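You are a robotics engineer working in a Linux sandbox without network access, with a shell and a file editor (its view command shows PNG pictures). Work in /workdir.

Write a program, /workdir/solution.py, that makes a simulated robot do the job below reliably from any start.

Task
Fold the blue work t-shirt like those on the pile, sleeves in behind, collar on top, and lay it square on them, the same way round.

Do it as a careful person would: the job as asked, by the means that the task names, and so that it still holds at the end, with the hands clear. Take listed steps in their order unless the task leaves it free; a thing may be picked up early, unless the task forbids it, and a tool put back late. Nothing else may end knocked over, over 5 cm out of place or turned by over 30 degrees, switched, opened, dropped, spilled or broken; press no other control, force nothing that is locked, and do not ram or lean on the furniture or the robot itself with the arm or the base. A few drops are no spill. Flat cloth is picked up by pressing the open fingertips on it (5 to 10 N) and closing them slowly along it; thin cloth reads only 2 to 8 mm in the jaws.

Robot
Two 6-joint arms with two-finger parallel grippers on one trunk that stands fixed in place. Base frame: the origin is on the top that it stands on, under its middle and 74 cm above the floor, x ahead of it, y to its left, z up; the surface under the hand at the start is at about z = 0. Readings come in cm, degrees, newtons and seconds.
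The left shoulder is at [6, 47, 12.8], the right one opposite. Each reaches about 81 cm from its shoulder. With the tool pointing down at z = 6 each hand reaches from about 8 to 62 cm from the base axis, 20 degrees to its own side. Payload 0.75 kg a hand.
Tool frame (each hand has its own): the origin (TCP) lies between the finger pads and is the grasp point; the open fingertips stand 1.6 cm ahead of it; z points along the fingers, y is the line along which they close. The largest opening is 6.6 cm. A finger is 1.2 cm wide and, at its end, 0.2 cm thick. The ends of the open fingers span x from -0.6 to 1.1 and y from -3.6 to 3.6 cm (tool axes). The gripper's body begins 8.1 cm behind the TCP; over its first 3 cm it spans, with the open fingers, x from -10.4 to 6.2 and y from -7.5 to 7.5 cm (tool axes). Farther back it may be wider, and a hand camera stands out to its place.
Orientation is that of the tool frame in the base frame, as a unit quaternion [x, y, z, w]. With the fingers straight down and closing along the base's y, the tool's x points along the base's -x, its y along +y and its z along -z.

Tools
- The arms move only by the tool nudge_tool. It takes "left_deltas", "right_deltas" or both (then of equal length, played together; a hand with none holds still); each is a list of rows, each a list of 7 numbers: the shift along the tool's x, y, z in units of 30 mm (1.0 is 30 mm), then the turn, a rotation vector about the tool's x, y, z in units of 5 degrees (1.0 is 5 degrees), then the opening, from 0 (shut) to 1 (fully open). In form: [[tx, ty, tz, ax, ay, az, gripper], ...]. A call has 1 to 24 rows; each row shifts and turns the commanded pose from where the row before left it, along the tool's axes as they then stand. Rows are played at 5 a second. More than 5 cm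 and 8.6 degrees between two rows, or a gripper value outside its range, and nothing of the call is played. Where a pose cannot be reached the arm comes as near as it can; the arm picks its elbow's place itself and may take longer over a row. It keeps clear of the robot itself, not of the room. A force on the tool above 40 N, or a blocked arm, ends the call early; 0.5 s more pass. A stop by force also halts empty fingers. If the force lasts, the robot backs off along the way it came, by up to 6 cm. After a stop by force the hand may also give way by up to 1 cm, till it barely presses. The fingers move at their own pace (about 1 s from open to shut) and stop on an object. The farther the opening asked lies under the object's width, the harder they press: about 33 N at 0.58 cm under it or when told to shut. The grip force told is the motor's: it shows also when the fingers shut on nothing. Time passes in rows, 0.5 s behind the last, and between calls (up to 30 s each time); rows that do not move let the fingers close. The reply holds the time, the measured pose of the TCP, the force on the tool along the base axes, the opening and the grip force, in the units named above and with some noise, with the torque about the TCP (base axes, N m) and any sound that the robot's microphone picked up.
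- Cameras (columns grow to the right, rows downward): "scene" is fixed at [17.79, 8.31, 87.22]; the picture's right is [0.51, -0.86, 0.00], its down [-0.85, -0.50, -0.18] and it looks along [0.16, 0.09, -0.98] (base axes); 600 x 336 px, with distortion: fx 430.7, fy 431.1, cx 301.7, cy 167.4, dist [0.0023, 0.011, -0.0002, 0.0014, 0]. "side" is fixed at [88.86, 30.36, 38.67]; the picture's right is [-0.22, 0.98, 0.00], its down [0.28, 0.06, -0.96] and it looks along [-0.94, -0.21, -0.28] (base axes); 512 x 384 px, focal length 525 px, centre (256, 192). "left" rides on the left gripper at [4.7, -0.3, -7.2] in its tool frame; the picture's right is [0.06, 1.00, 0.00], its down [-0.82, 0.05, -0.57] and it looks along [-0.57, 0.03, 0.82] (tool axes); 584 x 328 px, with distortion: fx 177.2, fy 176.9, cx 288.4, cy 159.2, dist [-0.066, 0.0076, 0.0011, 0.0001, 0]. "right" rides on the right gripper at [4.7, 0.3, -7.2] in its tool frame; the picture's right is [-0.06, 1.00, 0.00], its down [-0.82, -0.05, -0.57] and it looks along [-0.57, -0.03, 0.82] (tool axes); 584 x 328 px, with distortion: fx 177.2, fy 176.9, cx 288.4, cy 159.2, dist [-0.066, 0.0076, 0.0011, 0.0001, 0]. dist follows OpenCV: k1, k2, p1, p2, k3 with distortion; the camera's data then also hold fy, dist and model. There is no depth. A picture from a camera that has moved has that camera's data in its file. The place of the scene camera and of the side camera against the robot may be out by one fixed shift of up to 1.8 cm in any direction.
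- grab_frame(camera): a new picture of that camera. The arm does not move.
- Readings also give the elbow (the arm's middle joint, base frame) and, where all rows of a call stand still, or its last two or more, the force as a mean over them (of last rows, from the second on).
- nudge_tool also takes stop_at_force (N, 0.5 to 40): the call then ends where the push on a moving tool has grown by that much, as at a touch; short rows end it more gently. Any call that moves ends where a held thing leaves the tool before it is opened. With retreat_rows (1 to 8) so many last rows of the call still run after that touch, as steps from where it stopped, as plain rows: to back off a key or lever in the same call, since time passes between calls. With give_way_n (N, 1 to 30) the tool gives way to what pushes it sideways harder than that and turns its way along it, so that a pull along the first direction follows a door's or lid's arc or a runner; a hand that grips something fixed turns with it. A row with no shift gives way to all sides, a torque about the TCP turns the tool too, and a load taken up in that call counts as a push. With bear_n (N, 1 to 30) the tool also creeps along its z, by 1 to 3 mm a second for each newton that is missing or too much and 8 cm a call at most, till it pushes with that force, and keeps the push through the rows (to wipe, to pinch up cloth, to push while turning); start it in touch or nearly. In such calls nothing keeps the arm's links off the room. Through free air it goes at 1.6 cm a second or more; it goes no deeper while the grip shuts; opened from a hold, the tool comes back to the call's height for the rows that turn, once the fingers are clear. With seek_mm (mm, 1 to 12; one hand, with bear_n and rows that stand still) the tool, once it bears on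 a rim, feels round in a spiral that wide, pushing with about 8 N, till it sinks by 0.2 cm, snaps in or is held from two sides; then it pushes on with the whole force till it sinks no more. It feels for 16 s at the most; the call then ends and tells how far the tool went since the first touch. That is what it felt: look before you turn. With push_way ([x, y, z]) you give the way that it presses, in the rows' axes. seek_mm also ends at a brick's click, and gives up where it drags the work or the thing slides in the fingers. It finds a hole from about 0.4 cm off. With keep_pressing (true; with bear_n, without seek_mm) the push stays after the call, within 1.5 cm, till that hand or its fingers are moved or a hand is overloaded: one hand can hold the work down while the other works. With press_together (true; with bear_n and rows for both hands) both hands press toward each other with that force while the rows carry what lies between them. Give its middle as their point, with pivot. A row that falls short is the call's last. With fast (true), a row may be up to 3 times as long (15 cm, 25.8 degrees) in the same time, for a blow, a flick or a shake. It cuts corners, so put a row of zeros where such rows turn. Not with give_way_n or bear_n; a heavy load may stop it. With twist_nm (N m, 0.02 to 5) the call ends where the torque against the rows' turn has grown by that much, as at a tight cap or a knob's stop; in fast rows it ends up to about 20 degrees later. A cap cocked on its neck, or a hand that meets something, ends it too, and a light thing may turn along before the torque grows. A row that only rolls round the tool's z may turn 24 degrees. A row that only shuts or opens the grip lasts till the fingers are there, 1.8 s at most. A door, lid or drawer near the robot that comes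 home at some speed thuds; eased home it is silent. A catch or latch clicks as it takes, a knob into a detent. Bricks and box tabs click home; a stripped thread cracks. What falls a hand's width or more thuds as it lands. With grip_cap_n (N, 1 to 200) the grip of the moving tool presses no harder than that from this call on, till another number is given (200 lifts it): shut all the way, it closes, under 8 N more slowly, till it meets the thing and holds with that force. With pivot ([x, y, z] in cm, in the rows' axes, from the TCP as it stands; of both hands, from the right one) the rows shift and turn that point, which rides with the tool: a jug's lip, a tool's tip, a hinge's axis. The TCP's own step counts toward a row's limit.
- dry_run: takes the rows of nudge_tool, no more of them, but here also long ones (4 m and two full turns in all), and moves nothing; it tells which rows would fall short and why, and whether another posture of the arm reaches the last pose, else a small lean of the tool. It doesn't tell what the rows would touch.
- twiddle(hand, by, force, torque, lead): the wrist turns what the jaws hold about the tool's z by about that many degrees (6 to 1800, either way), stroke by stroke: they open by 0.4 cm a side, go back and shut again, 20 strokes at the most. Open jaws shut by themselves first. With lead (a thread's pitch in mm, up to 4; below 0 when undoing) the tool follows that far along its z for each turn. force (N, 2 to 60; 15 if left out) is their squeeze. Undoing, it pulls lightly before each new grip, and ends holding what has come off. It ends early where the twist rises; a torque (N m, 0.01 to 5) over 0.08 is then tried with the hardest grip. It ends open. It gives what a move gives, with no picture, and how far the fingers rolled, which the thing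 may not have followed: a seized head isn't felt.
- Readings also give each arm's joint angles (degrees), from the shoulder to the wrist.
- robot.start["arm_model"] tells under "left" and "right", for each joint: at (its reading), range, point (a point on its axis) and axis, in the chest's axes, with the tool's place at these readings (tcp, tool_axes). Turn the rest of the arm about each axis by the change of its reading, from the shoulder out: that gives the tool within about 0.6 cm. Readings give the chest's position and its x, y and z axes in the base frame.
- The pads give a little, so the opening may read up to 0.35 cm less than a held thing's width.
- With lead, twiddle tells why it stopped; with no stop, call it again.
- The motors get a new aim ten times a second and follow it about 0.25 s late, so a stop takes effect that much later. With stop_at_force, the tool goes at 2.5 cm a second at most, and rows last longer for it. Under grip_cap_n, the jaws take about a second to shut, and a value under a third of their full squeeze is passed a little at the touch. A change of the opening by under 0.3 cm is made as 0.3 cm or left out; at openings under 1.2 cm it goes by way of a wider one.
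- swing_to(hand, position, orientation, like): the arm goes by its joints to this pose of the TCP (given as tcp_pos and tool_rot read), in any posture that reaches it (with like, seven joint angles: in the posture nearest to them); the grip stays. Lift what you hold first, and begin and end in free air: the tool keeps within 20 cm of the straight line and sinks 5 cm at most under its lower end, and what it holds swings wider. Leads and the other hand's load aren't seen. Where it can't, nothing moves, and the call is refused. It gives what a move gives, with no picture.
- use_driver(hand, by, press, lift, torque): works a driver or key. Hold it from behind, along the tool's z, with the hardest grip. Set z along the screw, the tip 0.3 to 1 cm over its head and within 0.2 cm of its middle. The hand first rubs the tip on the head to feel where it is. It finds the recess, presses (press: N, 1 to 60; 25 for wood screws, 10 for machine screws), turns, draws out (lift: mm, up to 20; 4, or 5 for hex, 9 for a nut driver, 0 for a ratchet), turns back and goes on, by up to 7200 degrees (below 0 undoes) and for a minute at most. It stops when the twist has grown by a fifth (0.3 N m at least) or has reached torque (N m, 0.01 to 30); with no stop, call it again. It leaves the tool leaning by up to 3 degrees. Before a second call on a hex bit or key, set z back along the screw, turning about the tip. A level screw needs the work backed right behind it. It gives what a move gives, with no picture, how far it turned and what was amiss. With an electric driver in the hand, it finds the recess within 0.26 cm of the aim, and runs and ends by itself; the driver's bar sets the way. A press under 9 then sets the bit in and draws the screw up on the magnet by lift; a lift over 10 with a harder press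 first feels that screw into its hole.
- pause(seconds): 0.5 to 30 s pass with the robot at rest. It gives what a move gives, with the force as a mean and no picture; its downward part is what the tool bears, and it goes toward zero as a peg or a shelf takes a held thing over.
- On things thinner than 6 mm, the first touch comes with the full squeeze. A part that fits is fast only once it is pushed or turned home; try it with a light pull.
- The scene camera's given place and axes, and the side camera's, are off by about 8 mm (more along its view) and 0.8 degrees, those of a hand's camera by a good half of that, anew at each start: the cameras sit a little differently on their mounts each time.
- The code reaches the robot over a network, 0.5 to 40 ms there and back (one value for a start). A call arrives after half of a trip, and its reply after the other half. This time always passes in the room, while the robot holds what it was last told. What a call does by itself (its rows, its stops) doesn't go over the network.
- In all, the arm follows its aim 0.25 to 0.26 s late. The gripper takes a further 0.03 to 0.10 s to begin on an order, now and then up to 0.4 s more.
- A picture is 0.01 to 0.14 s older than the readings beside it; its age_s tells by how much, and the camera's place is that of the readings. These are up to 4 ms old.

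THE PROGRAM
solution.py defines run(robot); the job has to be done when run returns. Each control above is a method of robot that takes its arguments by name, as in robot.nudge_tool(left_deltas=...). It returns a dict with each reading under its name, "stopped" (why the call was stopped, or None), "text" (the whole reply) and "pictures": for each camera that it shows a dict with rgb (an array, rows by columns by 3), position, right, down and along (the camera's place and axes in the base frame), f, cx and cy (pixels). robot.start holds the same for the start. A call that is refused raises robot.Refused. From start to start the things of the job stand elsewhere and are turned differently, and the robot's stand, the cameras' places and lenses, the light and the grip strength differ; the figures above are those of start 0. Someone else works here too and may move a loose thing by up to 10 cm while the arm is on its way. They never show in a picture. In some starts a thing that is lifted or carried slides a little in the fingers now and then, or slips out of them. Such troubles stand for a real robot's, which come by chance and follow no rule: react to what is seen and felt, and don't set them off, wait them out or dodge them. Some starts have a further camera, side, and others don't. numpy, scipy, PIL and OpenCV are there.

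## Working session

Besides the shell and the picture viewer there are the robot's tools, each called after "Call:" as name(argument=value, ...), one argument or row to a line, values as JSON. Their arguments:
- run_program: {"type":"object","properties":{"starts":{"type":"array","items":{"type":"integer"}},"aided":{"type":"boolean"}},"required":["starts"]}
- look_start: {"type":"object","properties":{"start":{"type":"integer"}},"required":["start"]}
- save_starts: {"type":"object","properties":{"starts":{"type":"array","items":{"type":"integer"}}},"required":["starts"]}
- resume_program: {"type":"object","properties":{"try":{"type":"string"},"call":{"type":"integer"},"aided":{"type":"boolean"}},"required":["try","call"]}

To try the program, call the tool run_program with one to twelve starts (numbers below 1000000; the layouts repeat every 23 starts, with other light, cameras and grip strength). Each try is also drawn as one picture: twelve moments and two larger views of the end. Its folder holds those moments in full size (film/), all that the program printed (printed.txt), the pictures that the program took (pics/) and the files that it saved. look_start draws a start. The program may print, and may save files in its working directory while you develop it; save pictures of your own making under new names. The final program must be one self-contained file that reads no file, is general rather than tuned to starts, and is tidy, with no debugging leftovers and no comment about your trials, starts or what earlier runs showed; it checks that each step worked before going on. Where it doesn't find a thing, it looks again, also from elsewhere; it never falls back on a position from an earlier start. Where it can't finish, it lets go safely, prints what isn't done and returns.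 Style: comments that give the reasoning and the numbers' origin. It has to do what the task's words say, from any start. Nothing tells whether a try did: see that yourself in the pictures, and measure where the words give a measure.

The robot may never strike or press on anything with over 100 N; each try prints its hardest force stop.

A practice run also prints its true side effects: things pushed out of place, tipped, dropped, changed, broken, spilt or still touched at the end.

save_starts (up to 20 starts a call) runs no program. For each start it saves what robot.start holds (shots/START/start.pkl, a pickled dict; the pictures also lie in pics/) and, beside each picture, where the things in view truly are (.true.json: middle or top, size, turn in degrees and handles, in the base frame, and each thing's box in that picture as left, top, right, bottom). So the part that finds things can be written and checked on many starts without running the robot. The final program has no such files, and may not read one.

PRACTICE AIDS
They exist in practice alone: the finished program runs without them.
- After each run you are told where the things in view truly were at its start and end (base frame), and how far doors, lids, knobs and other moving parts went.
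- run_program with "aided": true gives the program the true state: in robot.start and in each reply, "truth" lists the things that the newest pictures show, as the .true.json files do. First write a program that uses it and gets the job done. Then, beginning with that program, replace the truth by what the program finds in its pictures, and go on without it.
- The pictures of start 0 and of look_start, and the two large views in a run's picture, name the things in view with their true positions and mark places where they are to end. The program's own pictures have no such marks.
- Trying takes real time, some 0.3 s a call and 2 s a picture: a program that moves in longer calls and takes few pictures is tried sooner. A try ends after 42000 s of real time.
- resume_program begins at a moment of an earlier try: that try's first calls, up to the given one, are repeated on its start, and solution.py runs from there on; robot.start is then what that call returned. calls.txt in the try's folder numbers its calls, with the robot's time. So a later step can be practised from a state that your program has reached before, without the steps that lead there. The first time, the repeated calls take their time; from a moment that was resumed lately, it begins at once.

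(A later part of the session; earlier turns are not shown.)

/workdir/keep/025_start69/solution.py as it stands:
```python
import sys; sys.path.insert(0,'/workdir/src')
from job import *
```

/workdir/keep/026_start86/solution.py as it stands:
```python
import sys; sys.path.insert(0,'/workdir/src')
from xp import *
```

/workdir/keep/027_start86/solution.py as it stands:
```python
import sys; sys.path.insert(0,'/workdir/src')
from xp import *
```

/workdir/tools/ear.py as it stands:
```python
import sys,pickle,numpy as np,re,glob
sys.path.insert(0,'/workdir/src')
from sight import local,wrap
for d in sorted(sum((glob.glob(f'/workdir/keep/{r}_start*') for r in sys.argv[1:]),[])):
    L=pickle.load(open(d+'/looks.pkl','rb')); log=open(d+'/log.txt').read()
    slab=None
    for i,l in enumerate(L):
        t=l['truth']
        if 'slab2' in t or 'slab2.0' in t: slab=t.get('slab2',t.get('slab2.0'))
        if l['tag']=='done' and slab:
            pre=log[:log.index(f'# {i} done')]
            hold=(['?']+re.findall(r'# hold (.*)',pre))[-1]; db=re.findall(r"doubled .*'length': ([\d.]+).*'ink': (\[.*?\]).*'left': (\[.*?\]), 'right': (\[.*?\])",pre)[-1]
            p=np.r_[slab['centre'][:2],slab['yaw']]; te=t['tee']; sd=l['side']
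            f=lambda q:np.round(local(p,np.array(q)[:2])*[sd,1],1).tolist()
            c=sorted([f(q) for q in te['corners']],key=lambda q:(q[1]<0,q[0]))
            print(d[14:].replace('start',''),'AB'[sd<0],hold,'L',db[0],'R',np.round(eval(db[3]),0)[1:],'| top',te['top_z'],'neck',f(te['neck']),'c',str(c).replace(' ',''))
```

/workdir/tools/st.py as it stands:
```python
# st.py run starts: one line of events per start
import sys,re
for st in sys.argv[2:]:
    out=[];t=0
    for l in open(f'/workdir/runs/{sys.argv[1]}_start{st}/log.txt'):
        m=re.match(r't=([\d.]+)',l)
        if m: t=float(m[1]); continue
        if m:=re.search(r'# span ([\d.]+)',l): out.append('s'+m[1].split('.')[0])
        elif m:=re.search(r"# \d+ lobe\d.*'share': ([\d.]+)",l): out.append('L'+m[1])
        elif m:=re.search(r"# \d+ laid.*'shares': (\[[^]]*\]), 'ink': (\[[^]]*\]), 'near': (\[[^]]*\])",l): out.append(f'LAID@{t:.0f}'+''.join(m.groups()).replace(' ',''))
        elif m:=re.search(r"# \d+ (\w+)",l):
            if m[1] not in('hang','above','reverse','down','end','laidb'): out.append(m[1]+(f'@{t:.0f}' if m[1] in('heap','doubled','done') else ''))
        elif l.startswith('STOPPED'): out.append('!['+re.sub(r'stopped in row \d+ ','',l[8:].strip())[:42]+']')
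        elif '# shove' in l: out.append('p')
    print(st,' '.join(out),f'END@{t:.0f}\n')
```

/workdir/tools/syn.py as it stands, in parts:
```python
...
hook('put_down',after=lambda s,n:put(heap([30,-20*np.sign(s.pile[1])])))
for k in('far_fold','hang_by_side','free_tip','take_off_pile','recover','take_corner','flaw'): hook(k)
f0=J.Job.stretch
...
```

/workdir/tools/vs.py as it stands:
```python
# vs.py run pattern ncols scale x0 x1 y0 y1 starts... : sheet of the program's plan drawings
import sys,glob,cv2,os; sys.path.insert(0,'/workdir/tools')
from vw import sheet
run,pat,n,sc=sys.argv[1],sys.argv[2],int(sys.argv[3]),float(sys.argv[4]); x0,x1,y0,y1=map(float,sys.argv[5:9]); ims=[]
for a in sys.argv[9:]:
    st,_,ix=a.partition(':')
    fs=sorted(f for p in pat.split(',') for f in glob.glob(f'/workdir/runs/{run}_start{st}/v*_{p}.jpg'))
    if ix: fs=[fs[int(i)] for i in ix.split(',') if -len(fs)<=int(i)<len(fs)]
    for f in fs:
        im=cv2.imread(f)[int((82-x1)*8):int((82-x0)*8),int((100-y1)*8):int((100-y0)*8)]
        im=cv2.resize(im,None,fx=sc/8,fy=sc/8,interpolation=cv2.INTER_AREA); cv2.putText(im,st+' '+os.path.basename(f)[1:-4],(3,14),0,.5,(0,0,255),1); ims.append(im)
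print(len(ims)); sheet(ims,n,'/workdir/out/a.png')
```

```bash
cd /workdir; sed -i "s/'far_fold',/'judge_lay','pat',/" tools/syn.py; (timeout 550 python tools/syn.py 17 /workdir/solution.py 2>&1 | tail -5 | cut -c1-1500); grep -E "STOPPED|Traceback" /tmp/syn_start17/log.txt | cut -c1-200 | head; sed -i 's#/workdir/runs/#/workdir/keep/#' tools/st.py; python tools/st.py 025 69 70 71 72 73 76 78 81 82 86 87 91
```

```text
push_pile 1 4; push_pile 2 12; take_corner 1 21; take_tail 1 26; find_shoulder 1 47; free_tip 1 51; take_tail 2 60; find_shoulder 2 80; free_tip 2 84; take_tail 3 86; take_tail 4 104; find_shoulder 3 123; hang_by_side 1 127; change_sides 1 136; lay 1 141; hang_by_side 2 152; change_sides 2 161; hang_by_side 3 170; lay 2 178; double 1 188; push_pile 3 210; push_pile 4 220; push_pile 5 230; lay_on_pile 1 294; judge_lay 1 306; judge_lay 2 316; judge_lay 3 327; judge_lay 4 337; judge_lay 5 347; pat 1 349; flaw 1 360; recover 1 360; take_off_pile 1 362; put_down 1 366; push_pile 6 376; push_pile 7 384; push_pile 8 395; take_corner 2 408; take_tail 5 414; find_shoulder 4 434; hang_by_side 4 438; lay 3 446; double 2 456; push_pile 9 475; push_pile 10 485; push_pile 11 496; push_pile 12 504; lay_on_pile 2 565; judge_lay 6 578; judge_lay 7 588; judge_lay 8 598; judge_lay 9 609; judge_lay 10 619; pat 2 621; flaw 2 632; recover 2 632; take_off_pile 2 634; put_down 2 638; push_pile 13 648; push_pile 14 656; push_pile 15 666; take_corner 3 679; take_tail 6 684; find_shoulder 5 704; hang_by_side 5 708; lay 4 717; double 3 726; push_pile 16 745; push_pile 17 758; push_pile 18 766; lay_on_pile 3 830; judge_lay 11 842; judge_lay 12 852; judge_lay 13 862; judge_lay 14 873; judge_lay 15 883; pat 3 885; flaw 3 896; recover 3 896; take_off_pile 3 898; put_down 3 902; push_pile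 19 912; push_pile 20 920; push_pile 21 931; take_corner 4 943; take_tail 7 949; find_shoulder 6 969; hang_by_side 6 973; 
push_pile 43 1952; push_pile 44 1960; push_pile 45 1971; 
END 1980.3999999999994 [31.12135681 23.98401318 97.55062114] [31.7, 23.7, 4.9] 98.0
STOPPED flaw the shirt is not square with the one below
STOPPED flaw the shirt is not square with the one below
STOPPED flaw the shirt is not square with the one below
STOPPED flaw the shirt is not square with the one below
STOPPED flaw the shirt is not square with the one below
STOPPED flaw the shirt is not square with the one below
STOPPED flaw the shirt is not square with the one below
69 heap@4 tail ![(right hand): the held thing left the tool] tail ![(right hand): the held thing left the tool] tail s75 L1.86 L0.0 s58 LAID@108[0.49,0.71][][-19.9,-22.5] LAID@108[1.0,1.0][-0.87,-18.18][-20.6,-21.6] tuck doubled@135 p p doubled@159 ready far far done@195 p p p p p final END@247

70 p heap@18 tail s69 L0.0 L0.0 sleeve tail s75 L2.0 L0.0 s60 LAID@118[1.0,1.0][-1.62,-17.09][-20.2,-21.1] tuck doubled@142 p p p doubled@174 ready ![a row fell short] p p p LAID@220[0.69,0.0][][-23.7,-23.9] heap@220 tail s72 L0.0 L0.0 sleeve tail tail s63 tail s75 L0.0 L0.0 sleeve ![the shirt has not come to lie flat in time] END@331

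71 p p heap@29 tail s74 L1.87 L0.0 s55 other LAID@90[0.84,1.0][2.8,-16.47][-19.0,-21.5] tuck doubled@114 p p p doubled@144 ready ![a row fell short] p ![push (right hand): the force on the tool p] p p LAID@184[0.74,0.0][][-21.0,-21.6] heap@184 tail s76 L0.0 L1.91 s63 other s63 LAID@272[1.0,1.0][-0.34,-15.75][-20.1,-21.4] tuck doubled@294 p p doubled@315 ready far far far done@368 ![flaw the shirt is not square with the one ] END@368

72 p p heap@27 tail s74 L0.0 L0.0 sleeve tail tail s64 tail s74 L1.95 L0.0 s55 other LAID@153[1.0,1.0][0.52,-23.75][-18.8,-19.2] side s55 other s62 LAID@197[0.97,0.97][-0.14,-16.57][-19.5,-20.6] tuck doubled@222 p p p doubled@250 ready ![(left hand): the force on the tool passed ] p p p p LAID@301[0.64,0.0][][-23.4,-23.4] ![the shirt has not come to lie flat in time] END@301

73 heap@4 tail s64 tail s68 ![(left hand): the held thing left the tool;] tail s64 tail s73 L0.0 L0.0 sleeve tail s74 L0.0 L0.0 sleeve tail s73 L0.0 L0.0 sleeve tail s69 L0.0 L0.0 sleeve tail s73 L0.0 L0.0 sleeve ![the shirt has not come to lie flat in time] END@308

76 p heap@15 tail s74 L0.0 L0.0 sleeve tail tail s69 L0.0 L0.0 sleeve tail s76 L1.87 L0.0 s63 other s57 LAID@187[0.88,0.88][5.54,-20.67][-14.9,-19.7] side s59 other s62 LAID@238[0.98,0.73][-0.53,-17.39][-20.2,-21.6] LAID@238[0.71,0.8][][-19.3,-23.6] tuck doubled@264 p p p doubled@296 ready far far done@332 END@332

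78 p p heap@29 tail s74 L0.0 L0.0 sleeve tail s75 L1.82 L0.0 s63 LAID@134[1.0,1.0][-0.92,-16.58][-20.9,-22.6] tuck doubled@154 p p doubled@177 ready ![a row fell short] p p p LAID@224[0.66,0.0][][-23.7,-25.2] heap@224 tail s73 L0.0 L1.78 s62 other s62 LAID@308[1.0,1.0][-1.22,-16.12][-21.3,-23.1] tuck doubled@332 p p p doubled@363 ready ![a row fell short] END@367

81 p p heap@29 tail s74 L1.9 L0.0 s55 LAID@88[0.97,1.0][-0.46,-17.66][-20.8,-22.0] tuck doubled@112 p p p doubled@144 ready far far far done@196 p p ![push (right hand): the force on the tool p] p p p p p final END@257

82 p p heap@25 tail tail s46 tail s74 L1.78 L0.0 s55 other s59 LAID@137[0.95,0.76][5.71,-18.88][-17.3,-20.6] LAID@137[0.4,0.76][][-19.1,-22.3] heap@137 tail s73 L0.0 L0.0 sleeve tail s75 L1.66 L0.0 s64 tail s75 L0.0 L0.0 sleeve tail s69 L0.0 L0.0 sleeve ![the shirt has not come to lie flat in time] END@316

86 p p heap@24 tail s74 L1.91 L0.0 s59 other s63 LAID@106[1.0,1.0][-0.35,-16.0][-20.0,-21.4] tuck doubled@125 p p p doubled@157 ready far far done@193 ![flaw the shirt is not square with the one ] p p p heap@250 tail tail s55 tail s74 L1.72 L0.0 s63 LAID@334[1.0,1.0][-0.45,-16.79][-15.8,-14.3] ![the shirt has not come to lie flat in time] END@334

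87 p p heap@25 tail s74 L1.82 L0.0 s55 other LAID@90[0.98,1.0][-0.28,-17.0][-21.0,-23.3] tuck doubled@110 p p p doubled@137 ready far far done@172 p p p ![push (left hand): the force on the tool pa] p p final END@220

91 p p heap@28 tail s73 L1.81 L0.0 s55 other s60 LAID@109[0.98,1.0][-1.32,-16.96][-20.3,-21.2] tuck doubled@128 p p p doubled@160 ready ![a row fell short] p p p p LAID@218[0.62,0.0][][-24.1,-22.6] heap@218 tail s69 L0.0 L0.0 sleeve tail tail s68 L0.0 L0.0 sleeve ![the shirt has not come to lie flat in time] END@310
```

```bash
cd /workdir; for s in 70 71 78 91 72; do grep -E -B4 "STOPPED (a row fell|stopped in row.*force on)" keep/025_start$s/log.txt | head -6 | cut -c1-330; echo; done
```

```text
  # ink 25.4375 7
  # 13 ready {'pose': [38.15, -4.02, -22.6], 'pile': [38.16, 27.35, 0.36], 'neck': [38.12, 45.03, -0.04], 'printed': [38.14, 45.02, -0.14]} area 2526 dots [[21.2, -7.8], [12.5, -28.8]]
t=177.9 w=2337 n=20 P[21.2, -7.8, 1.2, -112.6] t12 e[0.4, 0.3, 1.2] F[1.0, -2.0, 4.0] o6.29 N[12.5, -28.8, 1.6, 67.4] t18 e[0.3, -0.3, 1.7] F[-1.0, -1.0, 5.0] o6.29
    >> ["right hand out of reach, approached as far as the arm can: row 10 (row 10: the arm would meet the robot's body; short by 0.3 cm and 1.0 degrees)"]
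STOPPED a row fell short 

  # ink 26.3125 7
  # 12 ready {'pose': [36.38, -2.82, -18.98], 'pile': [36.64, 24.73, 2.6], 'neck': [35.87, 42.54, 3.67], 'printed': [35.88, 42.57, 3.94]} area 2497 dots [[19.6, -8.0], [12.4, -28.9]]
t=148.4 w=1551 n=20 P[19.6, -8.0, 1.2, -109.0] t12 e[0.4, -0.3, 1.5] F[-2.0, 6.0, 18.0] o6.24 N[12.4, -28.9, 1.6, 71.0] t18 e[-0.0, -0.1, 1.5] F[-1.0, -2.0, 5.0] o6.29
    >> ["left hand out of reach, approached as far as the arm can: row 11 (row 11: the arm would meet the robot's body; short by 1.2 cm and 5.0 degrees)"]
STOPPED a row fell short 

  # ink 25.75 7
  # 13 ready {'pose': [39.64, -7.11, -26.41], 'pile': [38.76, 25.8, 4.24], 'neck': [37.61, 43.36, 3.53], 'printed': [37.65, 43.33, 3.36]} area 2527 dots [[23.8, -7.1], [12.4, -30.0]]
t=181.1 w=2217 n=20 P[23.8, -7.1, 1.2, -116.4] t12 e[0.1, 0.3, 2.7] F[0.0, -1.0, 4.0] o6.3 N[12.4, -30.0, 1.7, 63.6] t20 e[0.2, -0.3, 3.6] F[1.0, 1.0, 4.0] o6.3
    >> ["right hand out of reach, approached as far as the arm can: row 9 (row 9: the arm would meet the robot's body; short by 0.3 cm and 0.0 degrees)"]
STOPPED a row fell short 
--

  # ink 26.6875 7
  # 12 ready {'pose': [39.73, -6.42, -27.02], 'pile': [36.65, 26.58, -1.71], 'neck': [37.41, 44.18, -2.2], 'printed': [37.47, 44.16, -2.33]} area 2477 dots [[23.5, -7.0], [11.8, -29.9]]
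t=164.7 w=1790 n=20 P[23.5, -7.0, 1.2, -117.0] t12 e[0.1, 0.1, 2.3] F[1.0, -2.0, 4.0] o6.25 N[11.8, -29.9, 1.7, 63.0] t22 e[0.1, 0.0, 3.6] F[-0.0, 0.0, 6.0] o6.31
    >> ["right hand out of reach, approached as far as the arm can: row 9 (row 9: the arm would meet the robot's body; short by 0.9 cm and 0.0 degrees)"]
STOPPED a row fell short 

  # ink 24.6875 7
  # 19 ready {'pose': [37.84, -2.96, -22.42], 'pile': [36.01, 23.9, 2.75], 'neck': [34.89, 41.67, 3.28], 'printed': [34.82, 41.69, 3.41]} area 2438 dots [[20.5, -7.8], [11.8, -28.8]]
t=255.3 w=3158 n=20 P[20.5, -7.8, 1.2, -112.4] t12 e[-0.1, -0.1, 0.4] F[2.0, -5.0, 3.0] o4.05 N[11.8, -28.8, 1.5, 67.6] t0 e[0.1, 0.9, 0.7] F[-3.0, -3.0, 5.0] o4.06
    >> ['stopped in row 14 (left hand): the force on the tool passed its limit at 40 N (the readings are from after the stop); the commanded pose is now the measured one']
STOPPED stopped in row 14 (left hand): the force on the tool passed its limit at 40 N (the readings are from after the stop); the commanded pose is now the measured one 
```

```bash
cd /workdir; diff bak/src_025/arms.py src/arms.py; grep -n -i -B2 -A12 "squared\|TOE" bak/src_025/job.py | sed -n 1,90p | cut -c1-260; grep -A3 " ready " keep/025_start{69,76,81,86,87}/log.txt keep/02[67]*/log.txt | grep "t=" | cut -c1-220
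```

```text
103,108d102
<     def squared(s, h, q, along, ease):
<         """Pose q, twisted so that the jaws close across this direction however far the reach tilts them."""
<         def cost(twist):
<             jaws = s.mirror_turn(s.reachable(h, np.r_[q[:3], twist, q[4:]], ease)[1]).apply([0, 1, 0])
<             return (jaws[:2] @ heading(along))**2 + ((twist - q[3]) / 200)**2
<         return [*q[:3], min(q[3] + np.arange(-60, 61, 6), key=cost), *q[4:]]
11-DIAGONAL = 66.
12-LEAN = 14
13:TOE = 8, 8
14:TOE = 8, (8, 36)[ST // 2 % 2]  # DBG
15-PATIENCE = 300  # DBG
16-U, V = SHIRT.u, SHIRT.v
17-
18-def inward(plan, tip):
19-    near = GRID[plan.cloth & (np.linalg.norm(GRID - tip, axis=-1) < 4)]
20-    if not len(near):
21-        raise Stopped('no cloth where it should lie')
22-    return unit(near.mean(0) - tip)
23-
24-def bluntness(plan, scale=3):
25-    return np.where(plan.cloth, cv2.GaussianBlur(plan.cloth.astype(np.float32), (0, 0), scale * PX), np.inf)
26-
--
419-        between, twist = a.pose[P][:2] - a.pose[N][:2], {h: a.pose[h][3] for h in BOTH}
420-        length, held = np.linalg.norm(between), 90 + wrap(angle(between) - 90)
421:        def line(middle, z, turn, stretch, toe=0., lean=0.):
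422-            return {h: [*(middle + SIGN[h] * (length + stretch) / 2 * heading(turn)), z, twist[h] + turn - held, 0,
423:                        *(lean * heading(turn - 90) - SIGN[h] * np.broadcast_to(toe, 2)[i] * heading(turn))] for i, h in enumerate(BOTH)}
424-        return line, a.pose[N][:2] + between / 2, held
425-
426-    def double(s, plan, crease):
427-        a, across = s.arms, angle(crease[1] - crease[0])
428-        near, far = (plan.rim(crease.mean(0), way) - np.arange(1.7, 12, .3)[:, None] * heading(way) for way in (across + 180, across))
429-        near = next((p for p in near if p[0] > 9.5 and can_pinch(P, p)), None)
430-        far = next((p for p in far if p[0] < s.far_edge() - 2 and can_pinch(N, p)), None)
431-        if near is None or far is None:
432-            raise Stopped('the side seams are out of reach')
433-        note('tuck', plan, dots=[near, far])  # DBG
434-        a.pinch({P: (*near, across + 90), N: (*far, across + 90, 0, 180 * (s.home[1] < 0))})
435-        s.face_pile()
--
488-        goal = np.r_[spot(neck, 0, (FOLDED_LENGTH - length) / 2 - .6), neck[2]]
489-        note('ready', Plan(views, s.table, PILE_TOP), [placed(s.pile, PILE.points)], list(holds.values()), pose=pose, pile=s.pile, neck=neck, printed=[] if printed is None else printed)  # DBG
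490:        a.pinch({P: (*holds[P], pose[2], 12), N: (*holds[N], pose[2], TOE[1] - 8)}, gap=.95, z=.1, least=.26)
491-        for lower in (2.5, 5):
492-            if a.opening(P) < FOUR_LAYERS:
493-                a.release([P], up=3)
494-                a.pinch({P: (*(holds[P] + lower * heading(pose[2] - 90)), pose[2], 12)}, gap=.95, z=-.1, above=4, least=.26)
495-        log('  # hold', a.opening(P), a.opening(N), rr(local(pose, a.pose[P][:2])), rr(local(pose, a.pose[N][:2])))  # DBG
496-        s.lay_on_pile(pose, goal)
497-
498-    def far_fold(s):
499-        """How far the far fold lies beyond its place at P's end and at N's; zeros if the scene camera does not see it."""
500-        plan = Plan(s.views([]), s.table + [12, 0, 0, 0], PILE_TOP + 2.2)
501-        u, v = (local(s.neck, GRID[plan.cloth]) * [1, -1]).T
502-        if not sample(plan.known, [spot(s.neck, 17, 10), spot(s.neck, 19, 30)]).any():
--
514-        def over(w, z, share, lean=0.):
515-            skew = turn + share * np.degrees((aside[1] - aside[0]) / apart)
516:            way = line(spot(goal, 0, v) + (w + share * aside.mean()) * heading(turn - 90), PILE_TOP + z, skew, 1.3, TOE, lean)
517-            if not square: return way  # DBG
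518:            return {h: a.squared(h, np.array(way[h]), skew, 58.5) for h in BOTH}
519:        lifted = [line(middle + out * heading(held - 90), z, held, 1.3, TOE) for out, z in ((0, 10), (9, 40), (10, 56))]
520-        s.on_pile = True
521-        for count in range(5):
522:            square = count > 1 or (count + ST) % 2 == 0; log('  # lay', count, square, TOE, rr(aside))  # DBG
523-            a.go(*lifted, over(-7.3, 51, 1), {'rows': 4}, step=4.5, ease=58.5)
524-            a.check(BOTH)
525-            snap(s, 'above', ('side',))  # DBG
526-            a.go(over(2.8, 42, 1), over(13, 33, 1), {'rows': 1}, step=3.5, ease=58.5)
527-            snap(s, 'reverse', ('side',))  # DBG
528-            try:
529-                a.go(over(3, 23, .5, 10), over(-3.3, 11.5, 0, 25), over(-9.2, 5, 0, 32), over(-13.2, 2.8, 0, 32), {'rows': 1}, step=3.5, ease=58.5)
530-            except Stopped as why:
531-                log('STOPPED down', why)  # DBG
532-                if max(a.pose[h][2] for h in BOTH) > PILE_TOP + 6:
533-                    raise
534-            snap(s, 'down', ('side',))  # DBG
keep/025_start69/log.txt-t=166.7 w=2370 n=20 P[24.6, -8.3, 1.2, -115.7] t12 e[0.7, -0.6, 0.7] F[-1.0, 4.0, 2.0] o1.15 N[13.7, -30.8, 1.5, 64.3] t0 e[0.7, 0.3, 0.5] F[-1.0, -1.0, 3.0] o1.33
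keep/025_start69/log.txt-t=167.8 w=2403 n=3 P[24.6, -8.3, 1.2, -115.7] t12 e[0.6, -0.3, 0.7] F[9.0, -19.0, 7.0] o0.64 N[13.7, -30.8, 1.5, 64.3] t0 e[0.5, 0.3, 0.5] F[0.0, -6.0, 21.0] o0.7
keep/025_start76/log.txt-t=304.3 w=3889 n=20 P[21.1, -7.7, 1.2, -112.4] t12 e[0.3, -0.6, 1.0] F[0.0, -2.0, 8.0] o0.73 N[11.7, -30.5, 1.6, 67.6] t0 e[0.3, 0.6, 0.5] F[-0.0, -3.0, 15.0] o0.42
keep/025_start81/log.txt-t=157.0 w=1838 n=20 P[21.2, -7.1, 1.2, -111.1] t12 e[0.0, -0.3, 1.0] F[-0.0, -2.0, 14.0] o0.65 N[13.2, -28.0, 1.5, 68.9] t0 e[0.4, 0.2, 0.5] F[-2.0, -4.0, 17.0] o0.87
keep/025_start86/log.txt-t=165.1 w=1940 n=20 P[20.3, -7.0, 1.2, -111.1] t12 e[0.1, -0.5, 1.3] F[0.0, -2.0, 10.0] o0.63 N[12.1, -28.6, 1.6, 68.9] t18 e[0.0, -0.2, 0.8] F[-0.0, -5.0, 9.0] o0.46
keep/025_start87/log.txt-t=144.7 w=1625 n=20 P[20.9, -6.3, 1.2, -110.1] t12 e[0.5, -0.4, 1.2] F[-2.0, 5.0, 11.0] o0.59 N[13.1, -27.7, 1.6, 69.9] t17 e[0.4, 0.5, 0.7] F[-3.0, -9.0, 23.0] o0.65
keep/026_start86/log.txt-t=170.8 w=1004 n=20 P[20.4, -6.8, 1.2, -111.3] t12 e[0.2, -0.6, 1.3] F[2.0, -8.0, 12.0] o0.66 N[11.9, -28.5, 1.5, 68.7] t0 e[-0.1, -0.3, 0.6] F[1.0, 3.0, 2.0] o0.43
keep/026_start86/log.txt-t=172.3 w=1026 n=5 N[11.9, -28.5, 4.5, 68.7] t0 e[0.0, -0.5, 0.0] F[-1.0, -0.0, -7.0] o6.2
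keep/027_start86/log.txt-t=170.5 w=148 n=20 P[20.5, -6.9, 1.2, -111.0] t12 e[0.1, -0.6, 1.3] F[-1.0, 6.0, 8.0] o0.63 N[12.1, -28.6, 1.5, 69.0] t0 e[0.0, -0.3, 0.7] F[0.0, 4.0, 2.0] o0.43
keep/027_start86/log.txt-t=172.0 w=175 n=5 N[12.1, -28.6, 4.5, 69.0] t0 e[0.1, -0.5, 0.1] F[-1.0, -1.0, -7.0] o6.27
```

Call:
run_program(
  starts=[96,97,98,100,102,106,108,111,112,113,126,130],
  aided=true,
)

```text
start 96: the program ran to its end; ended at 755 s after 379 calls; force stops 0; side effects: tee pile was pushed out of place; picture: runs/028_start96/film.png
truly, at the start (base frame, cm): blue work t-shirt middle [40.3, 4.9, 4.4], its own corners (two of the hem, then the upper outer ends) [[41.0, -2.0, 0.1], [41.9, 18.9, 0.8], [46.7, 9.9, 0.1], [45.4, 6.1, 0.1]], the middle of its top edge [48.0, 11.4, 0.1], 14% lying open
truly, at the end (base frame, cm): blue work t-shirt middle [38.0, 23.4, 7.3], its own corners (two of the hem, then the upper outer ends) [[31.7, 32.2, 6.0], [46.4, 38.0, 6.9], [37.1, 24.2, 6.0], [38.3, 31.9, 6.1]], the middle of its top edge [38.6, 39.5, 6.1], 28% lying open; folded blue t-shirt middle [38.3, 25.4, 4.9], turned 0.0 degrees

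start 97: the program ran to its end; ended at 319 s after 174 calls; force stops 0; side effects: none; picture: runs/028_start97/film.png
truly, at the start (base frame, cm): blue work t-shirt middle [39.6, -20.9, 4.4], its own corners (two of the hem, then the upper outer ends) [[37.7, -27.6, 0.1], [46.3, -8.4, 0.8], [47.4, -18.6, 0.1], [44.8, -21.6, 0.1]], the middle of its top edge [49.1, -17.6, 0.1], 14% lying open; folded blue t-shirt middle [31.1, 20.2, 4.9], turned 78.0 degrees; folded blue t-shirt middle [30.0, 20.1, 2.9], turned 79.0 degrees; folded blue t-shirt middle [30.7, 20.3, 0.9], turned 76.0 degrees
truly, at the end (base frame, cm): blue work t-shirt middle [33.0, 20.2, 7.1], its own corners (two of the hem, then the upper outer ends) [[18.1, 18.3, 6.0], [21.5, 24.9, 6.1], [29.8, 18.0, 6.0], [26.8, 21.6, 6.4]], the middle of its top edge [17.6, 24.1, 6.0], 28% lying open

start 98: the program ran to its end; ended at 345 s after 269 calls; force stops 0; side effects: none; picture: runs/028_start98/film.png
truly, at the start (base frame, cm): blue work t-shirt middle [27.3, 21.1, 4.4], its own corners (two of the hem, then the upper outer ends) [[23.9, 15.0, 0.1], [36.7, 31.7, 0.8], [35.4, 21.5, 0.1], [32.2, 19.2, 0.1]], the middle of its top edge [37.3, 22.1, 0.1], 14% lying open
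truly, at the end (base frame, cm): blue work t-shirt middle [32.3, 5.0, 0.0], its own corners (two of the hem, then the upper outer ends) [[8.3, -29.2, 0.6], [49.9, -20.1, 1.6], [57.6, 23.8, -10.0], [21.7, 21.9, 0.1]], the middle of its top edge [28.9, 33.9, 0.2], 79% lying open; folded blue t-shirt middle [30.9, 70.3, 4.9], turned 84.0 degrees; folded blue t-shirt middle [29.7, 70.4, 2.9], turned 85.0 degrees; folded blue t-shirt middle [30.4, 71.2, 0.9], turned 82.0 degrees
The shirt is not folded neatly on the pile: the side seams are out of reach

start 100: the program ran to its end; ended at 666 s after 315 calls; force stops 0; side effects: work tee on the floor; tee pile was pushed out of place; picture: runs/028_start100/film.png
truly, at the start (base frame, cm): blue work t-shirt middle [28.5, -20.9, 4.4], its own corners (two of the hem, then the upper outer ends) [[26.8, -27.7, 0.1], [34.8, -8.3, 0.9], [36.2, -18.5, 0.1], [33.7, -21.5, 0.1]], the middle of its top edge [37.9, -17.4, 0.1], 14% lying open; folded blue t-shirt middle [28.7, 15.9, 4.9], turned 82.0 degrees; folded blue t-shirt middle [27.5, 16.1, 2.9], turned 83.0 degrees; folded blue t-shirt middle [28.2, 16.5, 0.9], turned 81.0 degrees
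truly, at the end (base frame, cm): blue work t-shirt middle [56.6, -13.4, -71.9], its own corners (two of the hem, then the upper outer ends) [[48.8, -31.4, -73.8], [71.0, -9.8, -73.8], [58.2, 17.0, -73.7], [51.9, -26.8, -73.9]], the middle of its top edge [58.3, 1.1, -73.8], 22% lying open; folded blue t-shirt middle [39.3, 48.4, 2.9], turned 91.0 degrees; folded blue t-shirt middle [39.7, 49.2, 0.9], turned 89.0 degrees; folded blue t-shirt middle [40.4, 49.3, 4.9], turned 90.0 degrees

start 102: the program ran to its end; ended at 337 s after 172 calls; force stops 0; side effects: none; picture: runs/028_start102/film.png
truly, at the start (base frame, cm): blue work t-shirt middle [39.1, -16.7, 4.4], its own corners (two of the hem, then the upper outer ends) [[37.4, -23.5, 0.1], [45.5, -4.1, 0.9], [46.9, -14.3, 0.1], [44.3, -17.3, 0.1]], the middle of its top edge [48.6, -13.3, 0.1], 14% lying open; folded blue t-shirt middle [35.8, 28.4, 4.9], turned 88.0 degrees; folded blue t-shirt middle [34.5, 27.9, 2.9], turned 89.0 degrees; folded blue t-shirt middle [35.2, 28.8, 0.9], turned 86.0 degrees
truly, at the end (base frame, cm): blue work t-shirt middle [37.5, 26.8, 7.4], its own corners (two of the hem, then the upper outer ends) [[20.9, 19.1, 6.0], [31.5, 23.1, 6.1], [34.5, 25.4, 6.0], [28.0, 15.9, 7.1]], the middle of its top edge [18.2, 29.1, 6.0], 30% lying open; folded blue t-shirt middle [34.3, 27.6, 4.9], turned 88.0 degrees; folded blue t-shirt middle [33.1, 27.2, 2.9], turned 89.0 degrees; folded blue t-shirt middle [33.6, 27.9, 0.9], turned 87.0 degrees

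start 106: the program ran to its end; ended at 495 s after 270 calls; force stops 0; side effects: none; picture: runs/028_start106/film.png
truly, at the start (base frame, cm): blue work t-shirt middle [22.0, 23.3, 4.4], its own corners (two of the hem, then the upper outer ends) [[22.9, 30.2, 0.1], [17.1, 10.1, 0.8], [14.6, 20.0, 0.1], [16.7, 23.3, 0.1]], the middle of its top edge [13.0, 18.7, 0.1], 14% lying open; folded blue t-shirt middle [28.6, -18.3, 4.9], turned -93.0 degrees; folded blue t-shirt middle [29.8, -18.0, 2.9], turned -92.0 degrees; folded blue t-shirt middle [29.2, -18.9, 0.9], turned -95.0 degrees
truly, at the end (base frame, cm): blue work t-shirt middle [29.3, -17.1, 7.1], its own corners (two of the hem, then the upper outer ends) [[42.4, -20.3, 6.0], [39.1, -29.3, 6.6], [32.4, -29.4, 6.8], [34.4, -23.5, 6.0]], the middle of its top edge [46.6, -20.3, 6.1], 28% lying open

start 108: the program ran to its end; ended at 236 s after 135 calls; force stops 0; side effects: none; picture: runs/028_start108/film.png
truly, at the start (base frame, cm): blue work t-shirt middle [35.9, 14.9, 4.4], its own corners (two of the hem, then the upper outer ends) [[36.8, 7.9, 0.1], [37.2, 28.9, 0.8], [42.2, 20.0, 0.1], [41.0, 16.2, 0.1]], the middle of its top edge [43.4, 21.6, 0.1], 14% lying open
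truly, at the end (base frame, cm): blue work t-shirt middle [38.1, 62.8, 7.1], its own corners (two of the hem, then the upper outer ends) [[23.5, 59.1, 6.7], [23.9, 69.3, 6.0], [34.6, 58.0, 6.0], [34.5, 60.6, 6.4]], the middle of its top edge [20.6, 65.1, 6.1], 29% lying open; folded blue t-shirt middle [36.2, 62.9, 4.9], turned 88.0 degrees; folded blue t-shirt middle [34.7, 62.5, 2.9], turned 91.0 degrees; folded blue t-shirt middle [35.0, 63.1, 0.9], turned 90.0 degrees

start 111: the program ran to its end; ended at 644 s after 351 calls; force stops 0; side effects: tee pile was pushed out of place; work tee is still touched; picture: runs/028_start111/film.png
truly, at the start (base frame, cm): blue work t-shirt middle [23.8, 19.5, 4.4], its own corners (two of the hem, then the upper outer ends) [[27.2, 25.6, 0.1], [14.3, 9.0, 0.8], [15.7, 19.2, 0.1], [18.9, 21.5, 0.1]], the middle of its top edge [13.8, 18.6, 0.1], 14% lying open; folded blue t-shirt middle [27.6, -17.6, 4.9], turned -92.0 degrees; folded blue t-shirt middle [28.9, -17.0, 2.9], turned -91.0 degrees; folded blue t-shirt middle [28.3, -18.0, 0.9], turned -93.0 degrees
truly, at the end (base frame, cm): blue work t-shirt middle [37.8, 39.5, 14.3], its own corners (two of the hem, then the upper outer ends) [[29.0, 40.0, 8.2], [37.3, 38.2, 51.2], [35.0, 45.5, 4.0], [37.2, 31.9, 0.1]], the middle of its top edge [31.1, 33.6, 1.8], 11% lying open

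start 112: the program ran to its end; ended at 244 s after 144 calls; force stops 1, the hardest at 46 N; side effects: none; picture: runs/028_start112/film.png
truly, at the start (base frame, cm): blue work t-shirt middle [32.1, -16.7, 4.4], its own corners (two of the hem, then the upper outer ends) [[32.5, -23.7, 0.1], [34.6, -2.8, 0.8], [38.9, -12.1, 0.1], [37.3, -15.8, 0.1]], the middle of its top edge [40.2, -10.6, 0.1], 14% lying open; folded blue t-shirt middle [30.8, 23.6, 4.9], turned 102.0 degrees; folded blue t-shirt middle [30.1, 22.8, 2.9], turned 103.0 degrees; folded blue t-shirt middle [30.4, 23.2, 0.9], turned 101.0 degrees
truly, at the end (base frame, cm): blue work t-shirt middle [32.7, 23.5, 7.2], its own corners (two of the hem, then the upper outer ends) [[20.2, 18.7, 6.0], [18.0, 25.6, 6.1], [31.5, 19.4, 6.0], [26.7, 21.7, 6.3]], the middle of its top edge [14.4, 20.9, 6.1], 29% lying open; folded blue t-shirt middle [31.2, 23.4, 4.9], turned 99.0 degrees

start 113: the program ran to its end; ended at 220 s after 125 calls; force stops 0; side effects: none; picture: runs/028_start113/film.png
truly, at the start (base frame, cm): blue work t-shirt middle [29.8, 10.6, 4.4], its own corners (two of the hem, then the upper outer ends) [[27.1, 4.2, 0.1], [37.9, 22.2, 0.9], [37.8, 11.9, 0.1], [34.9, 9.3, 0.1]], the middle of its top edge [39.6, 12.7, 0.1], 14% lying open; folded blue t-shirt middle [36.0, 62.8, 4.9], turned 97.0 degrees; folded blue t-shirt middle [35.0, 61.5, 2.9], turned 98.0 degrees
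truly, at the end (base frame, cm): blue work t-shirt middle [35.7, 61.8, 7.1], its own corners (two of the hem, then the upper outer ends) [[19.1, 56.2, 7.0], [21.2, 68.7, 6.0], [32.9, 58.8, 6.0], [32.4, 62.3, 6.4]], the middle of its top edge [19.2, 62.3, 6.5], 27% lying open; folded blue t-shirt middle [35.3, 62.2, 4.9], turned 91.0 degrees; folded blue t-shirt middle [34.2, 61.6, 2.9], turned 91.0 degrees; folded blue t-shirt middle [34.4, 62.4, 0.9], turned 89.0 degrees

start 126: the program ran to its end; ended at 272 s after 151 calls; force stops 0; side effects: none; picture: runs/028_start126/film.png
truly, at the start (base frame, cm): blue work t-shirt middle [38.2, -12.9, 4.4], its own corners (two of the hem, then the upper outer ends) [[39.4, -19.8, 0.1], [39.0, 1.2, 0.8], [44.3, -7.5, 0.1], [43.3, -11.3, 0.1]], the middle of its top edge [45.5, -5.9, 0.1], 13% lying open; folded blue t-shirt middle [28.6, 17.7, 4.9], turned 85.0 degrees; folded blue t-shirt middle [27.4, 17.6, 2.9], turned 86.0 degrees; folded blue t-shirt middle [28.1, 18.5, 0.9], turned 83.0 degrees
truly, at the end (base frame, cm): blue work t-shirt middle [31.4, 17.1, 7.1], its own corners (two of the hem, then the upper outer ends) [[18.1, 15.8, 6.0], [17.3, 28.5, 6.2], [31.3, 15.5, 6.0], [25.0, 17.3, 6.0]], the middle of its top edge [14.2, 19.2, 6.2], 29% lying open

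start 130: the program ran to its end; ended at 271 s after 222 calls; force stops 0; side effects: work tee on the floor; picture: runs/028_start130/film.png
truly, at the start (base frame, cm): blue work t-shirt middle [36.2, -24.2, 4.4], its own corners (two of the hem, then the upper outer ends) [[37.8, -31.0, 0.1], [36.1, -10.0, 0.8], [42.0, -18.5, 0.1], [41.2, -22.3, 0.1]], the middle of its top edge [43.0, -16.8, 0.1], 14% lying open; folded blue t-shirt middle [30.6, 16.7, 4.9], turned 99.0 degrees; folded blue t-shirt middle [29.7, 15.5, 2.9], turned 100.0 degrees; folded blue t-shirt middle [30.1, 15.9, 0.9], turned 97.0 degrees
truly, at the end (base frame, cm): 
The shirt is not folded neatly on the pile: no corner of the shirt is in reach
```

```bash
cd /workdir; cp -r runs/028_start* keep/; cp -r src bak/src_028; python tools/st.py 028 96 97 98 100 102 106 108 111 112 113 126 130; python tools/ear.py 028
```

```text
96 heap@3 tail s73 L0.0 L0.0 sleeve tail s75 L0.0 L2.37 s63 LAID@114[1.0,1.0][2.2,-16.74][-19.8,-21.5] tuck doubled@140 p p doubled@165 ready far far far far far far before done@256 ![flaw the shirt is creased] p p p p heap@317 tail tail s63 tail s75 L0.0 L2.9 s63 LAID@407[0.98,1.0][1.43,-17.99][-19.3,-20.9] tuck ![(left hand): the held thing left the tool;] tail tail s59 tail s75 L0.0 L0.0 sleeve tail tail s54 tail s75 L0.0 L0.0 sleeve tail s75 L0.0 L2.22 s63 LAID@618[0.98,1.0][-0.42,-15.95][-22.0,-23.3] tuck doubled@639 p p doubled@664 ready far far far far before done@754 END@754

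97 p p heap@26 tail s73 L0.0 L0.0 sleeve tail s74 L0.0 L0.0 sleeve tail s75 L0.0 L2.12 s63 other s59 LAID@191[0.88,1.0][-0.67,-16.98][-21.2,-21.9] tuck doubled@219 p p doubled@242 ready far far before done@286 p p p final END@318

98 heap@3 tail s74 L0.0 L0.0 sleeve tail s73 L0.0 L0.0 sleeve tail s75 L0.0 L0.0 sleeve tail s75 L0.0 L0.0 sleeve tail s69 L0.0 L0.0 sleeve tail s76 L0.0 L2.87 s64 LAID@272[0.83,1.0][3.56,-18.55][-19.1,-22.0] ![the side seams are out of reach] LAID@275[0.83,1.0][3.46,-18.55][-19.2,-22.0] ![the side seams are out of reach] LAID@278[0.83,1.0][3.51,-18.56][-19.1,-22.0] ![the side seams are out of reach] LAID@281[0.83,1.0][3.51,-18.58][-19.1,-22.0] ![the side seams are out of reach] LAID@284[0.83,1.0][3.53,-18.58][-19.1,-22.0] ![the side seams are out of reach] LAID@287[0.86,1.0][3.59,-18.58][-19.0,-21.9] ![the side seams are out of reach] LAID@290[0.86,1.0][3.58,-18.57][-19.1,-21.9] ![the side seams are out of reach] LAID@293[0.86,1.0][3.6,-18.57][-19.0,-21.9] ![the side seams are out of reach] LAID@296[0.83,1.0][3.46,-18.54][-19.1,-22.0] ![the side seams are out of reach] LAID@299[0.83,1.0][3.54,-18.57][-19.1,-21.9] ![the side seams are out of reach] LAID@302[0.83,1.0][3.47,-18.55][-19.2,-22.0] ![the side seams are out of reach] LAID@305[0.83,1.0][3.49,-18.57][-19.1,-22.0] ![the side seams are out of reach] LAID@308[0.83,1.0][3.56,-18.57][-19.1,-21.9] ![the side seams are out of reach] LAID@310[0.83,1.0][3.57,-18.57][-19.1,-21.9] ![the side seams are out of reach] LAID@314[0.83,1.0][3.51,-18.56][-19.1,-21.9] ![the side seams are out of reach] LAID@316[0.86,1.0][3.5,-18.56][-19.1,-22.0] ![the side seams are out of reach] LAID@320[0.83,1.0][3.48,-18.55][-19.2,-22.0] ![the side seams are out of reach] LAID@322[0.83,1.0][3.47,-18.55][-19.2,-22.0] ![the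 side seams are out of reach] LAID@326[0.83,1.0][3.48,-18.57][-19.1,-22.0] ![the side seams are out of reach] LAID@328[0.86,1.0][3.54,-18.57][-19.1,-22.0] ![the side seams are out of reach] LAID@331[0.86,1.0][3.56,-18.56][-19.1,-21.9] ![the side seams are out of reach] LAID@334[0.86,1.0][3.54,-18.56][-19.1,-21.9] ![the side seams are out of reach] LAID@337[0.83,1.0][3.55,-18.57][-19.1,-22.0] ![the side seams are out of reach] LAID@340[0.83,1.0][3.47,-18.56][-19.1,-22.0] ![the side seams are out of reach] LAID@343[0.83,1.0][3.61,-18.56][-19.1,-21.9] ![the side seams are out of reach] final END@343

100 p p heap@28 tail s74 L2.23 L0.0 s58 other ![(right hand): the held thing left the tool] tail ![(right hand): the held thing left the tool] tail s75 L0.0 L0.0 sleeve tail s76 L0.0 L2.87 s63 LAID@218[0.72,0.52][-5.98,-17.04][-27.0,-28.6] LAID@218[0.29,0.77][][-17.3,-20.6] heap@218 tail s75 L2.22 L0.0 s59 LAID@278[0.75,0.77][-6.39,-16.88][-26.0,-28.1] LAID@278[0.37,0.81][][-18.2,-19.8] side s59 other s62 LAID@324[0.72,0.7][-6.59,-16.29][-27.2,-29.6] LAID@324[0.34,0.82][][-17.5,-19.6] heap@324 tail s75 L2.45 L0.0 s59 LAID@384[0.69,0.91][-6.81,-17.11][-27.1,-30.0] LAID@384[0.43,0.81][][-19.6,-22.4] side s62 other s62 LAID@435[0.69,0.52][-7.5,-16.14][-28.8,-29.4] LAID@435[0.32,0.82][][-18.8,-21.3] heap@435 tail s74 L2.31 L0.0 s59 LAID@493[0.75,0.86][-5.87,-16.5][-26.1,-28.0] LAID@493[0.46,0.8][][-19.0,-20.8] side s62 other s62 LAID@544[0.69,0.58][-7.3,-16.25][-28.1,-29.2] LAID@544[0.34,0.85][][-15.2,-19.2] heap@544 tail s75 L0.0 L0.0 sleeve tail s74 L2.77 L0.0 s59 other ![the pinch is empty] END@666

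102 p heap@17 tail s75 L0.0 L0.0 sleeve tail s74 L0.0 L0.0 sleeve tail s75 L2.38 L0.0 s62 other s62 LAID@193[1.0,1.0][0.13,-18.36][-19.6,-22.4] tuck doubled@219 p p doubled@242 ready far far far far before done@312 p p final END@336

106 p p p p p heap@49 tail s74 L0.0 L0.0 sleeve tail s69 L0.0 L0.0 sleeve tail s74 L2.6 L0.0 s47 tail s69 L0.0 L0.0 sleeve tail s74 L0.0 L0.0 sleeve tail s65 tail s74 L2.28 L0.0 s51 other s54 LAID@350[0.95,1.0][-0.58,-20.83][-20.3,-22.0] tuck doubled@376 p p p p doubled@411 ready far before done@455 p p p p final END@494

108 heap@4 tail s74 L0.0 L0.0 sleeve tail s76 L0.0 L2.87 s63 LAID@101[1.0,0.99][-1.75,-16.03][-20.2,-21.3] tuck doubled@126 p p p doubled@157 ready far before done@198 p p p final END@236

111 p p p heap@35 tail s74 L0.0 L0.0 sleeve tail tail s51 tail tail s55 tail tail s59 tail s75 L0.0 L2.91 s60 other s62 LAID@238[0.9,1.0][5.99,-17.45][-15.4,-20.2] side s59 other s62 LAID@282[0.76,0.98][8.99,-19.03][-12.2,-17.1] LAID@282[0.55,0.83][][-17.0,-21.6] side s59 other s62 LAID@327[0.72,0.98][8.3,-17.95][-13.5,-18.9] LAID@327[0.55,0.85][][-17.7,-22.0] heap@327 tail s74 L0.0 L0.0 sleeve tail tail s55 tail tail s54 tail tail s68 L0.0 L0.0 sleeve tail s50 tail tail s56 tail tail s55 tail tail s60 tail tail s60 tail tail s60 tail tail s64 ![the shirt has not come to lie flat in time] END@644

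112 p p heap@26 tail s74 L2.82 L0.0 s58 other s59 LAID@99[0.93,1.0][-1.8,-16.83][-19.8,-22.0] tuck doubled@125 p p p p doubled@166 ready far far before done@209 p p ![push (left hand): the force on the tool pa] p final END@244

113 heap@4 tail s75 L2.86 L0.0 s58 LAID@65[1.0,1.0][-0.38,-16.97][-20.6,-20.7] tuck doubled@94 p p doubled@119 ready far before done@157 p p p p p p final END@219

126 p p heap@27 tail s70 L0.0 L0.0 sleeve tail s75 L2.52 L0.0 s60 LAID@132[0.95,1.0][-0.05,-16.84][-19.1,-20.9] tuck doubled@158 p p p doubled@190 ready far before done@231 p p p p final END@271

130 p p heap@26 tail s73 L0.0 L0.0 sleeve tail s75 L0.0 L2.88 s62 other ![the pinch is empty] heap@151 ![no corner of the shirt is in reach] heap@154 ![no corner of the shirt is in reach] heap@158 ![no corner of the shirt is in reach] heap@162 ![no corner of the shirt is in reach] heap@166 ![no corner of the shirt is in reach] heap@169 ![no corner of the shirt is in reach] heap@173 ![no corner of the shirt is in reach] heap@177 ![no corner of the shirt is in reach] heap@180 ![no corner of the shirt is in reach] heap@184 ![no corner of the shirt is in reach] heap@188 ![no corner of the shirt is in reach] heap@192 ![no corner of the shirt is in reach] heap@195 ![no corner of the shirt is in reach] heap@199 ![no corner of the shirt is in reach] heap@203 ![no corner of the shirt is in reach] heap@206 ![no corner of the shirt is in reach] heap@210 ![no corner of the shirt is in reach] heap@214 ![no corner of the shirt is in reach] heap@218 ![no corner of the shirt is in reach] heap@222 ![no corner of the shirt is in reach] heap@225 ![no corner of the shirt is in reach] heap@229 ![no corner of the shirt is in reach] heap@233 ![no corner of the shirt is in reach] heap@237 ![no corner of the shirt is in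 reach] p p p final END@271

028_102 A 0.61 0.8 [-14.2, -9.6] [-14.2, -32.8] L 35.26 R [28. 24.] | top 11.4 neck [1.2, 16.2] c [[-13.3,14.6],[14.2,12.8],[-15.5,-16.3],[11.5,-17.2]]
028_106 B 0.7 0.67 [-14.2, -7.9] [-14.2, -32.6] L 35.09 R [28. 26.] | top 9.9 neck [0.2, 15.4] c [[-14.6,12.9],[15.1,14.3],[-12.6,-18.4],[13.6,-17.2]]
028_108 A 0.76 0.68 [-14.2, -12.4] [-14.2, -33.7] L 36.62 R [28. 24.] | top 9.8 neck [1.5, 15.6] c [[-13.2,14.5],[15.0,14.5],[-13.1,-17.9],[14.0,-15.9]]
028_112 A 0.75 0.83 [-14.2, -8.8] [-14.2, -32.3] L 34.69 R [35. 23.] | top 10.0 neck [-0.1, 16.9] c [[-15.4,13.3],[14.4,14.0],[-12.7,-17.8],[13.8,-14.5]]
028_113 A 0.66 0.66 [-14.2, -7.2] [-14.2, -31.6] L 33.9 R [29. 22.] | top 11.5 neck [0.1, 15.8] c [[-12.5,17.5],[13.5,17.3],[-14.4,-16.0],[12.8,-13.2]]
028_126 A 0.65 0.65 [-14.2, -9.3] [-14.2, -32.5] L 34.49 R [28. 22.] | top 10.1 neck [-0.1, 15.6] c [[-14.7,14.9],[14.1,15.6],[-12.4,-18.5],[14.6,-15.0]]
028_96 A 0.58 0.88 [-14.2, -10.7] [-14.2, -33.9] L 35.04 R [27. 22.] | top 10.5 neck [-0.6, 15.9] c [[-15.8,12.1],[13.8,15.1],[-12.6,-18.4],[10.8,-14.9]]
028_96 A 0.67 0.66 [-14.2, -13.0] [-14.2, -34.7] L 36.25 R [30. 22.] | top 10.9 neck [0.3, 14.1] c [[-12.6,11.9],[13.6,13.5],[-13.3,-18.0],[15.1,-13.1]]
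028_97 A 0.65 0.58 [-14.2, -13.0] [-14.2, -34.8] L 37.04 R [27. 22.] | top 10.2 neck [0.3, 14.0] c [[-11.5,14.8],[13.5,15.6],[-12.2,-18.9],[14.2,-16.0]]
```

```bash
cd /workdir; python tools/lk.py 028 end side 3 520 0.15,0.3,1,0.9 96 97 102 106 108 112 113 126; cp out/a.png out/b.png; python tools/vs.py 028 done 5 7 12 62 2 52 96 97 102 106 108 112 113 126; for s in 96 97 102 106 108 112 113 126; do echo "== $s"; grep -E "# [0-9]+ (done|far) |# lay" keep/028_start$s/log.txt | sed -E "s/'(pile|neck)': \[[^]]*\],? ?//g; s/area.*//; s/'//g" | tr '\n' ' ' | sed 's/# lay/\n lay/g' | cut -c1-200; echo; done
```

```text
9
9
== 96
  
 lay 0 [0.3, -3.5] 1.5   # 13 far {reach: [14.24, 14.2], slant: 6.87, rough: 5.4, }    
 lay 1 [2.3, -3.2] -3.0   # 15 far {reach: [13.76, 15.17], slant: -4.87, rough: 10.47, }    
 lay 2 [1.4, -4.2] -0.6   # 17 far {reach: [13.99, 13.66], slant: 2.1, rough: 6.14, }    
 lay 3 [2.7, -3.3] -3.0   # 19 far {reach: [13.76, 15.19], slant: -5.93, rough: 8.66, }    
 lay 4 [1.4, -4.3] 0.1   # 21 far {reach: [14.1, 15.95], slant: 4.41, rough: 4.96, }    
 lay 5 [2.9, -6.3] -3.0   # 23 far {reach: [14.49, 13.0], slant: -1.25, rough: 10.22, }    # 25 done {off: [1.03, 1.05, -1.83], beyond: [-0.27, 1.2, -1.99, -1.4], rough: 8.7}    
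 lay 0 [0.3, -3.5] 1.5   # 56 far {reach: [14.4, 14.03], slant: -6.53, rough: 3.84, }    
 lay 1 [-2.0, -3.0] 5.0   # 58 far {reach: [15.09, 13.63], slant: -1.87, rough: 3.69, }    
 lay 2 [-3.5, -2.0] 5.0   # 60 far {reach: [14.11, 13.0], slant: 1.85, rough: 4.31, }    
 lay 3 [-2.4, -0.2] 2.7   # 62 far {reach: [13.92, 15.56], slant: -3.06, rough: 4.22, }    # 64 done {off: [-1.4, 0.01, -2.57], beyond: [0.07, 1.12, -3.28, -0.71], rough: 4.68}  

== 97
  
 lay 0 [0.3, -3.5] 1.5   # 19 far {reach: [14.86, 14.97], slant: -2.17, rough: 4.65, }    
 lay 1 [-0.8, -4.2] 1.5   # 21 far {reach: [14.54, 14.67], slant: -2.23, rough: 3.8, }    # 23 done {off: [0.23, -0.03, -2.76], beyond: [0.15, -0.54, -3.07, 0.01], rough: 3.75}  

== 102
  
 lay 0 [0.3, -3.5] 1.5   # 18 far {reach: [14.44, 15.24], slant: 1.78, rough: 3.87, }    
 lay 1 [0.9, -4.6] -0.8   # 20 far {reach: [13.0, 15.11], slant: -6.24, rough: 8.36, }    
 lay 2 [0.5, -5.5] 2.5   # 22 far {reach: [13.93, 13.13], slant: 0.42, rough: 3.64, }    
 lay 3 [1.3, -3.9] 1.2   # 24 far {reach: [14.28, 15.39], slant: 0.7, rough: 4.67, }    # 26 done {off: [1.14, -0.41, -0.24], beyond: [0.09, 0.82, -4.66, 0.1], rough: 4.39}  

== 106
  
 lay 0 [0.3, -3.5] 1.5   # 33 far {reach: [13.71, 14.42], slant: 0.77, rough: 3.19, }    # 35 done {off: [1.41, -0.61, 0.72], beyond: [-0.51, -0.3, -6.45, -0.28], rough: 4.13}  

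== 108
  
 lay 0 [0.3, -3.5] 1.5   # 14 far {reach: [14.85, 14.27], slant: -3.58, rough: 3.05, }    # 16 done {off: [1.56, 0.12, -3.47], beyond: [-0.41, -0.03, -7.75, -1.12], rough: 2.62}  

== 112
  
 lay 0 [0.3, -3.5] 1.5   # 15 far {reach: [14.95, 14.53], slant: 1.11, rough: 2.8, }    
 lay 1 [0.0, -3.7] -0.3   # 17 far {reach: [13.53, 14.31], slant: 1.22, rough: 3.8, }    # 19 done {off: [0.35, 0.26, 1.66], beyond: [-0.22, 0.69, -4.73, -0.58], rough: 3.67}  

== 113
  
 lay 0 [0.3, -3.5] 1.5   # 10 far {reach: [14.89, 14.07], slant: -3.38, rough: 3.16, }    # 12 done {off: [-0.75, -0.56, -2.22], beyond: [-0.26, -0.04, -4.78, -1.8], rough: 4.32}  

== 126
  
 lay 0 [0.3, -3.5] 1.5   # 16 far {reach: [14.45, 14.77], slant: -3.1, rough: 3.7, }    # 18 done {off: [-0.88, -0.4, -0.95], beyond: [0.46, 0.12, -4.55, -0.77], rough: 3.46}  
```

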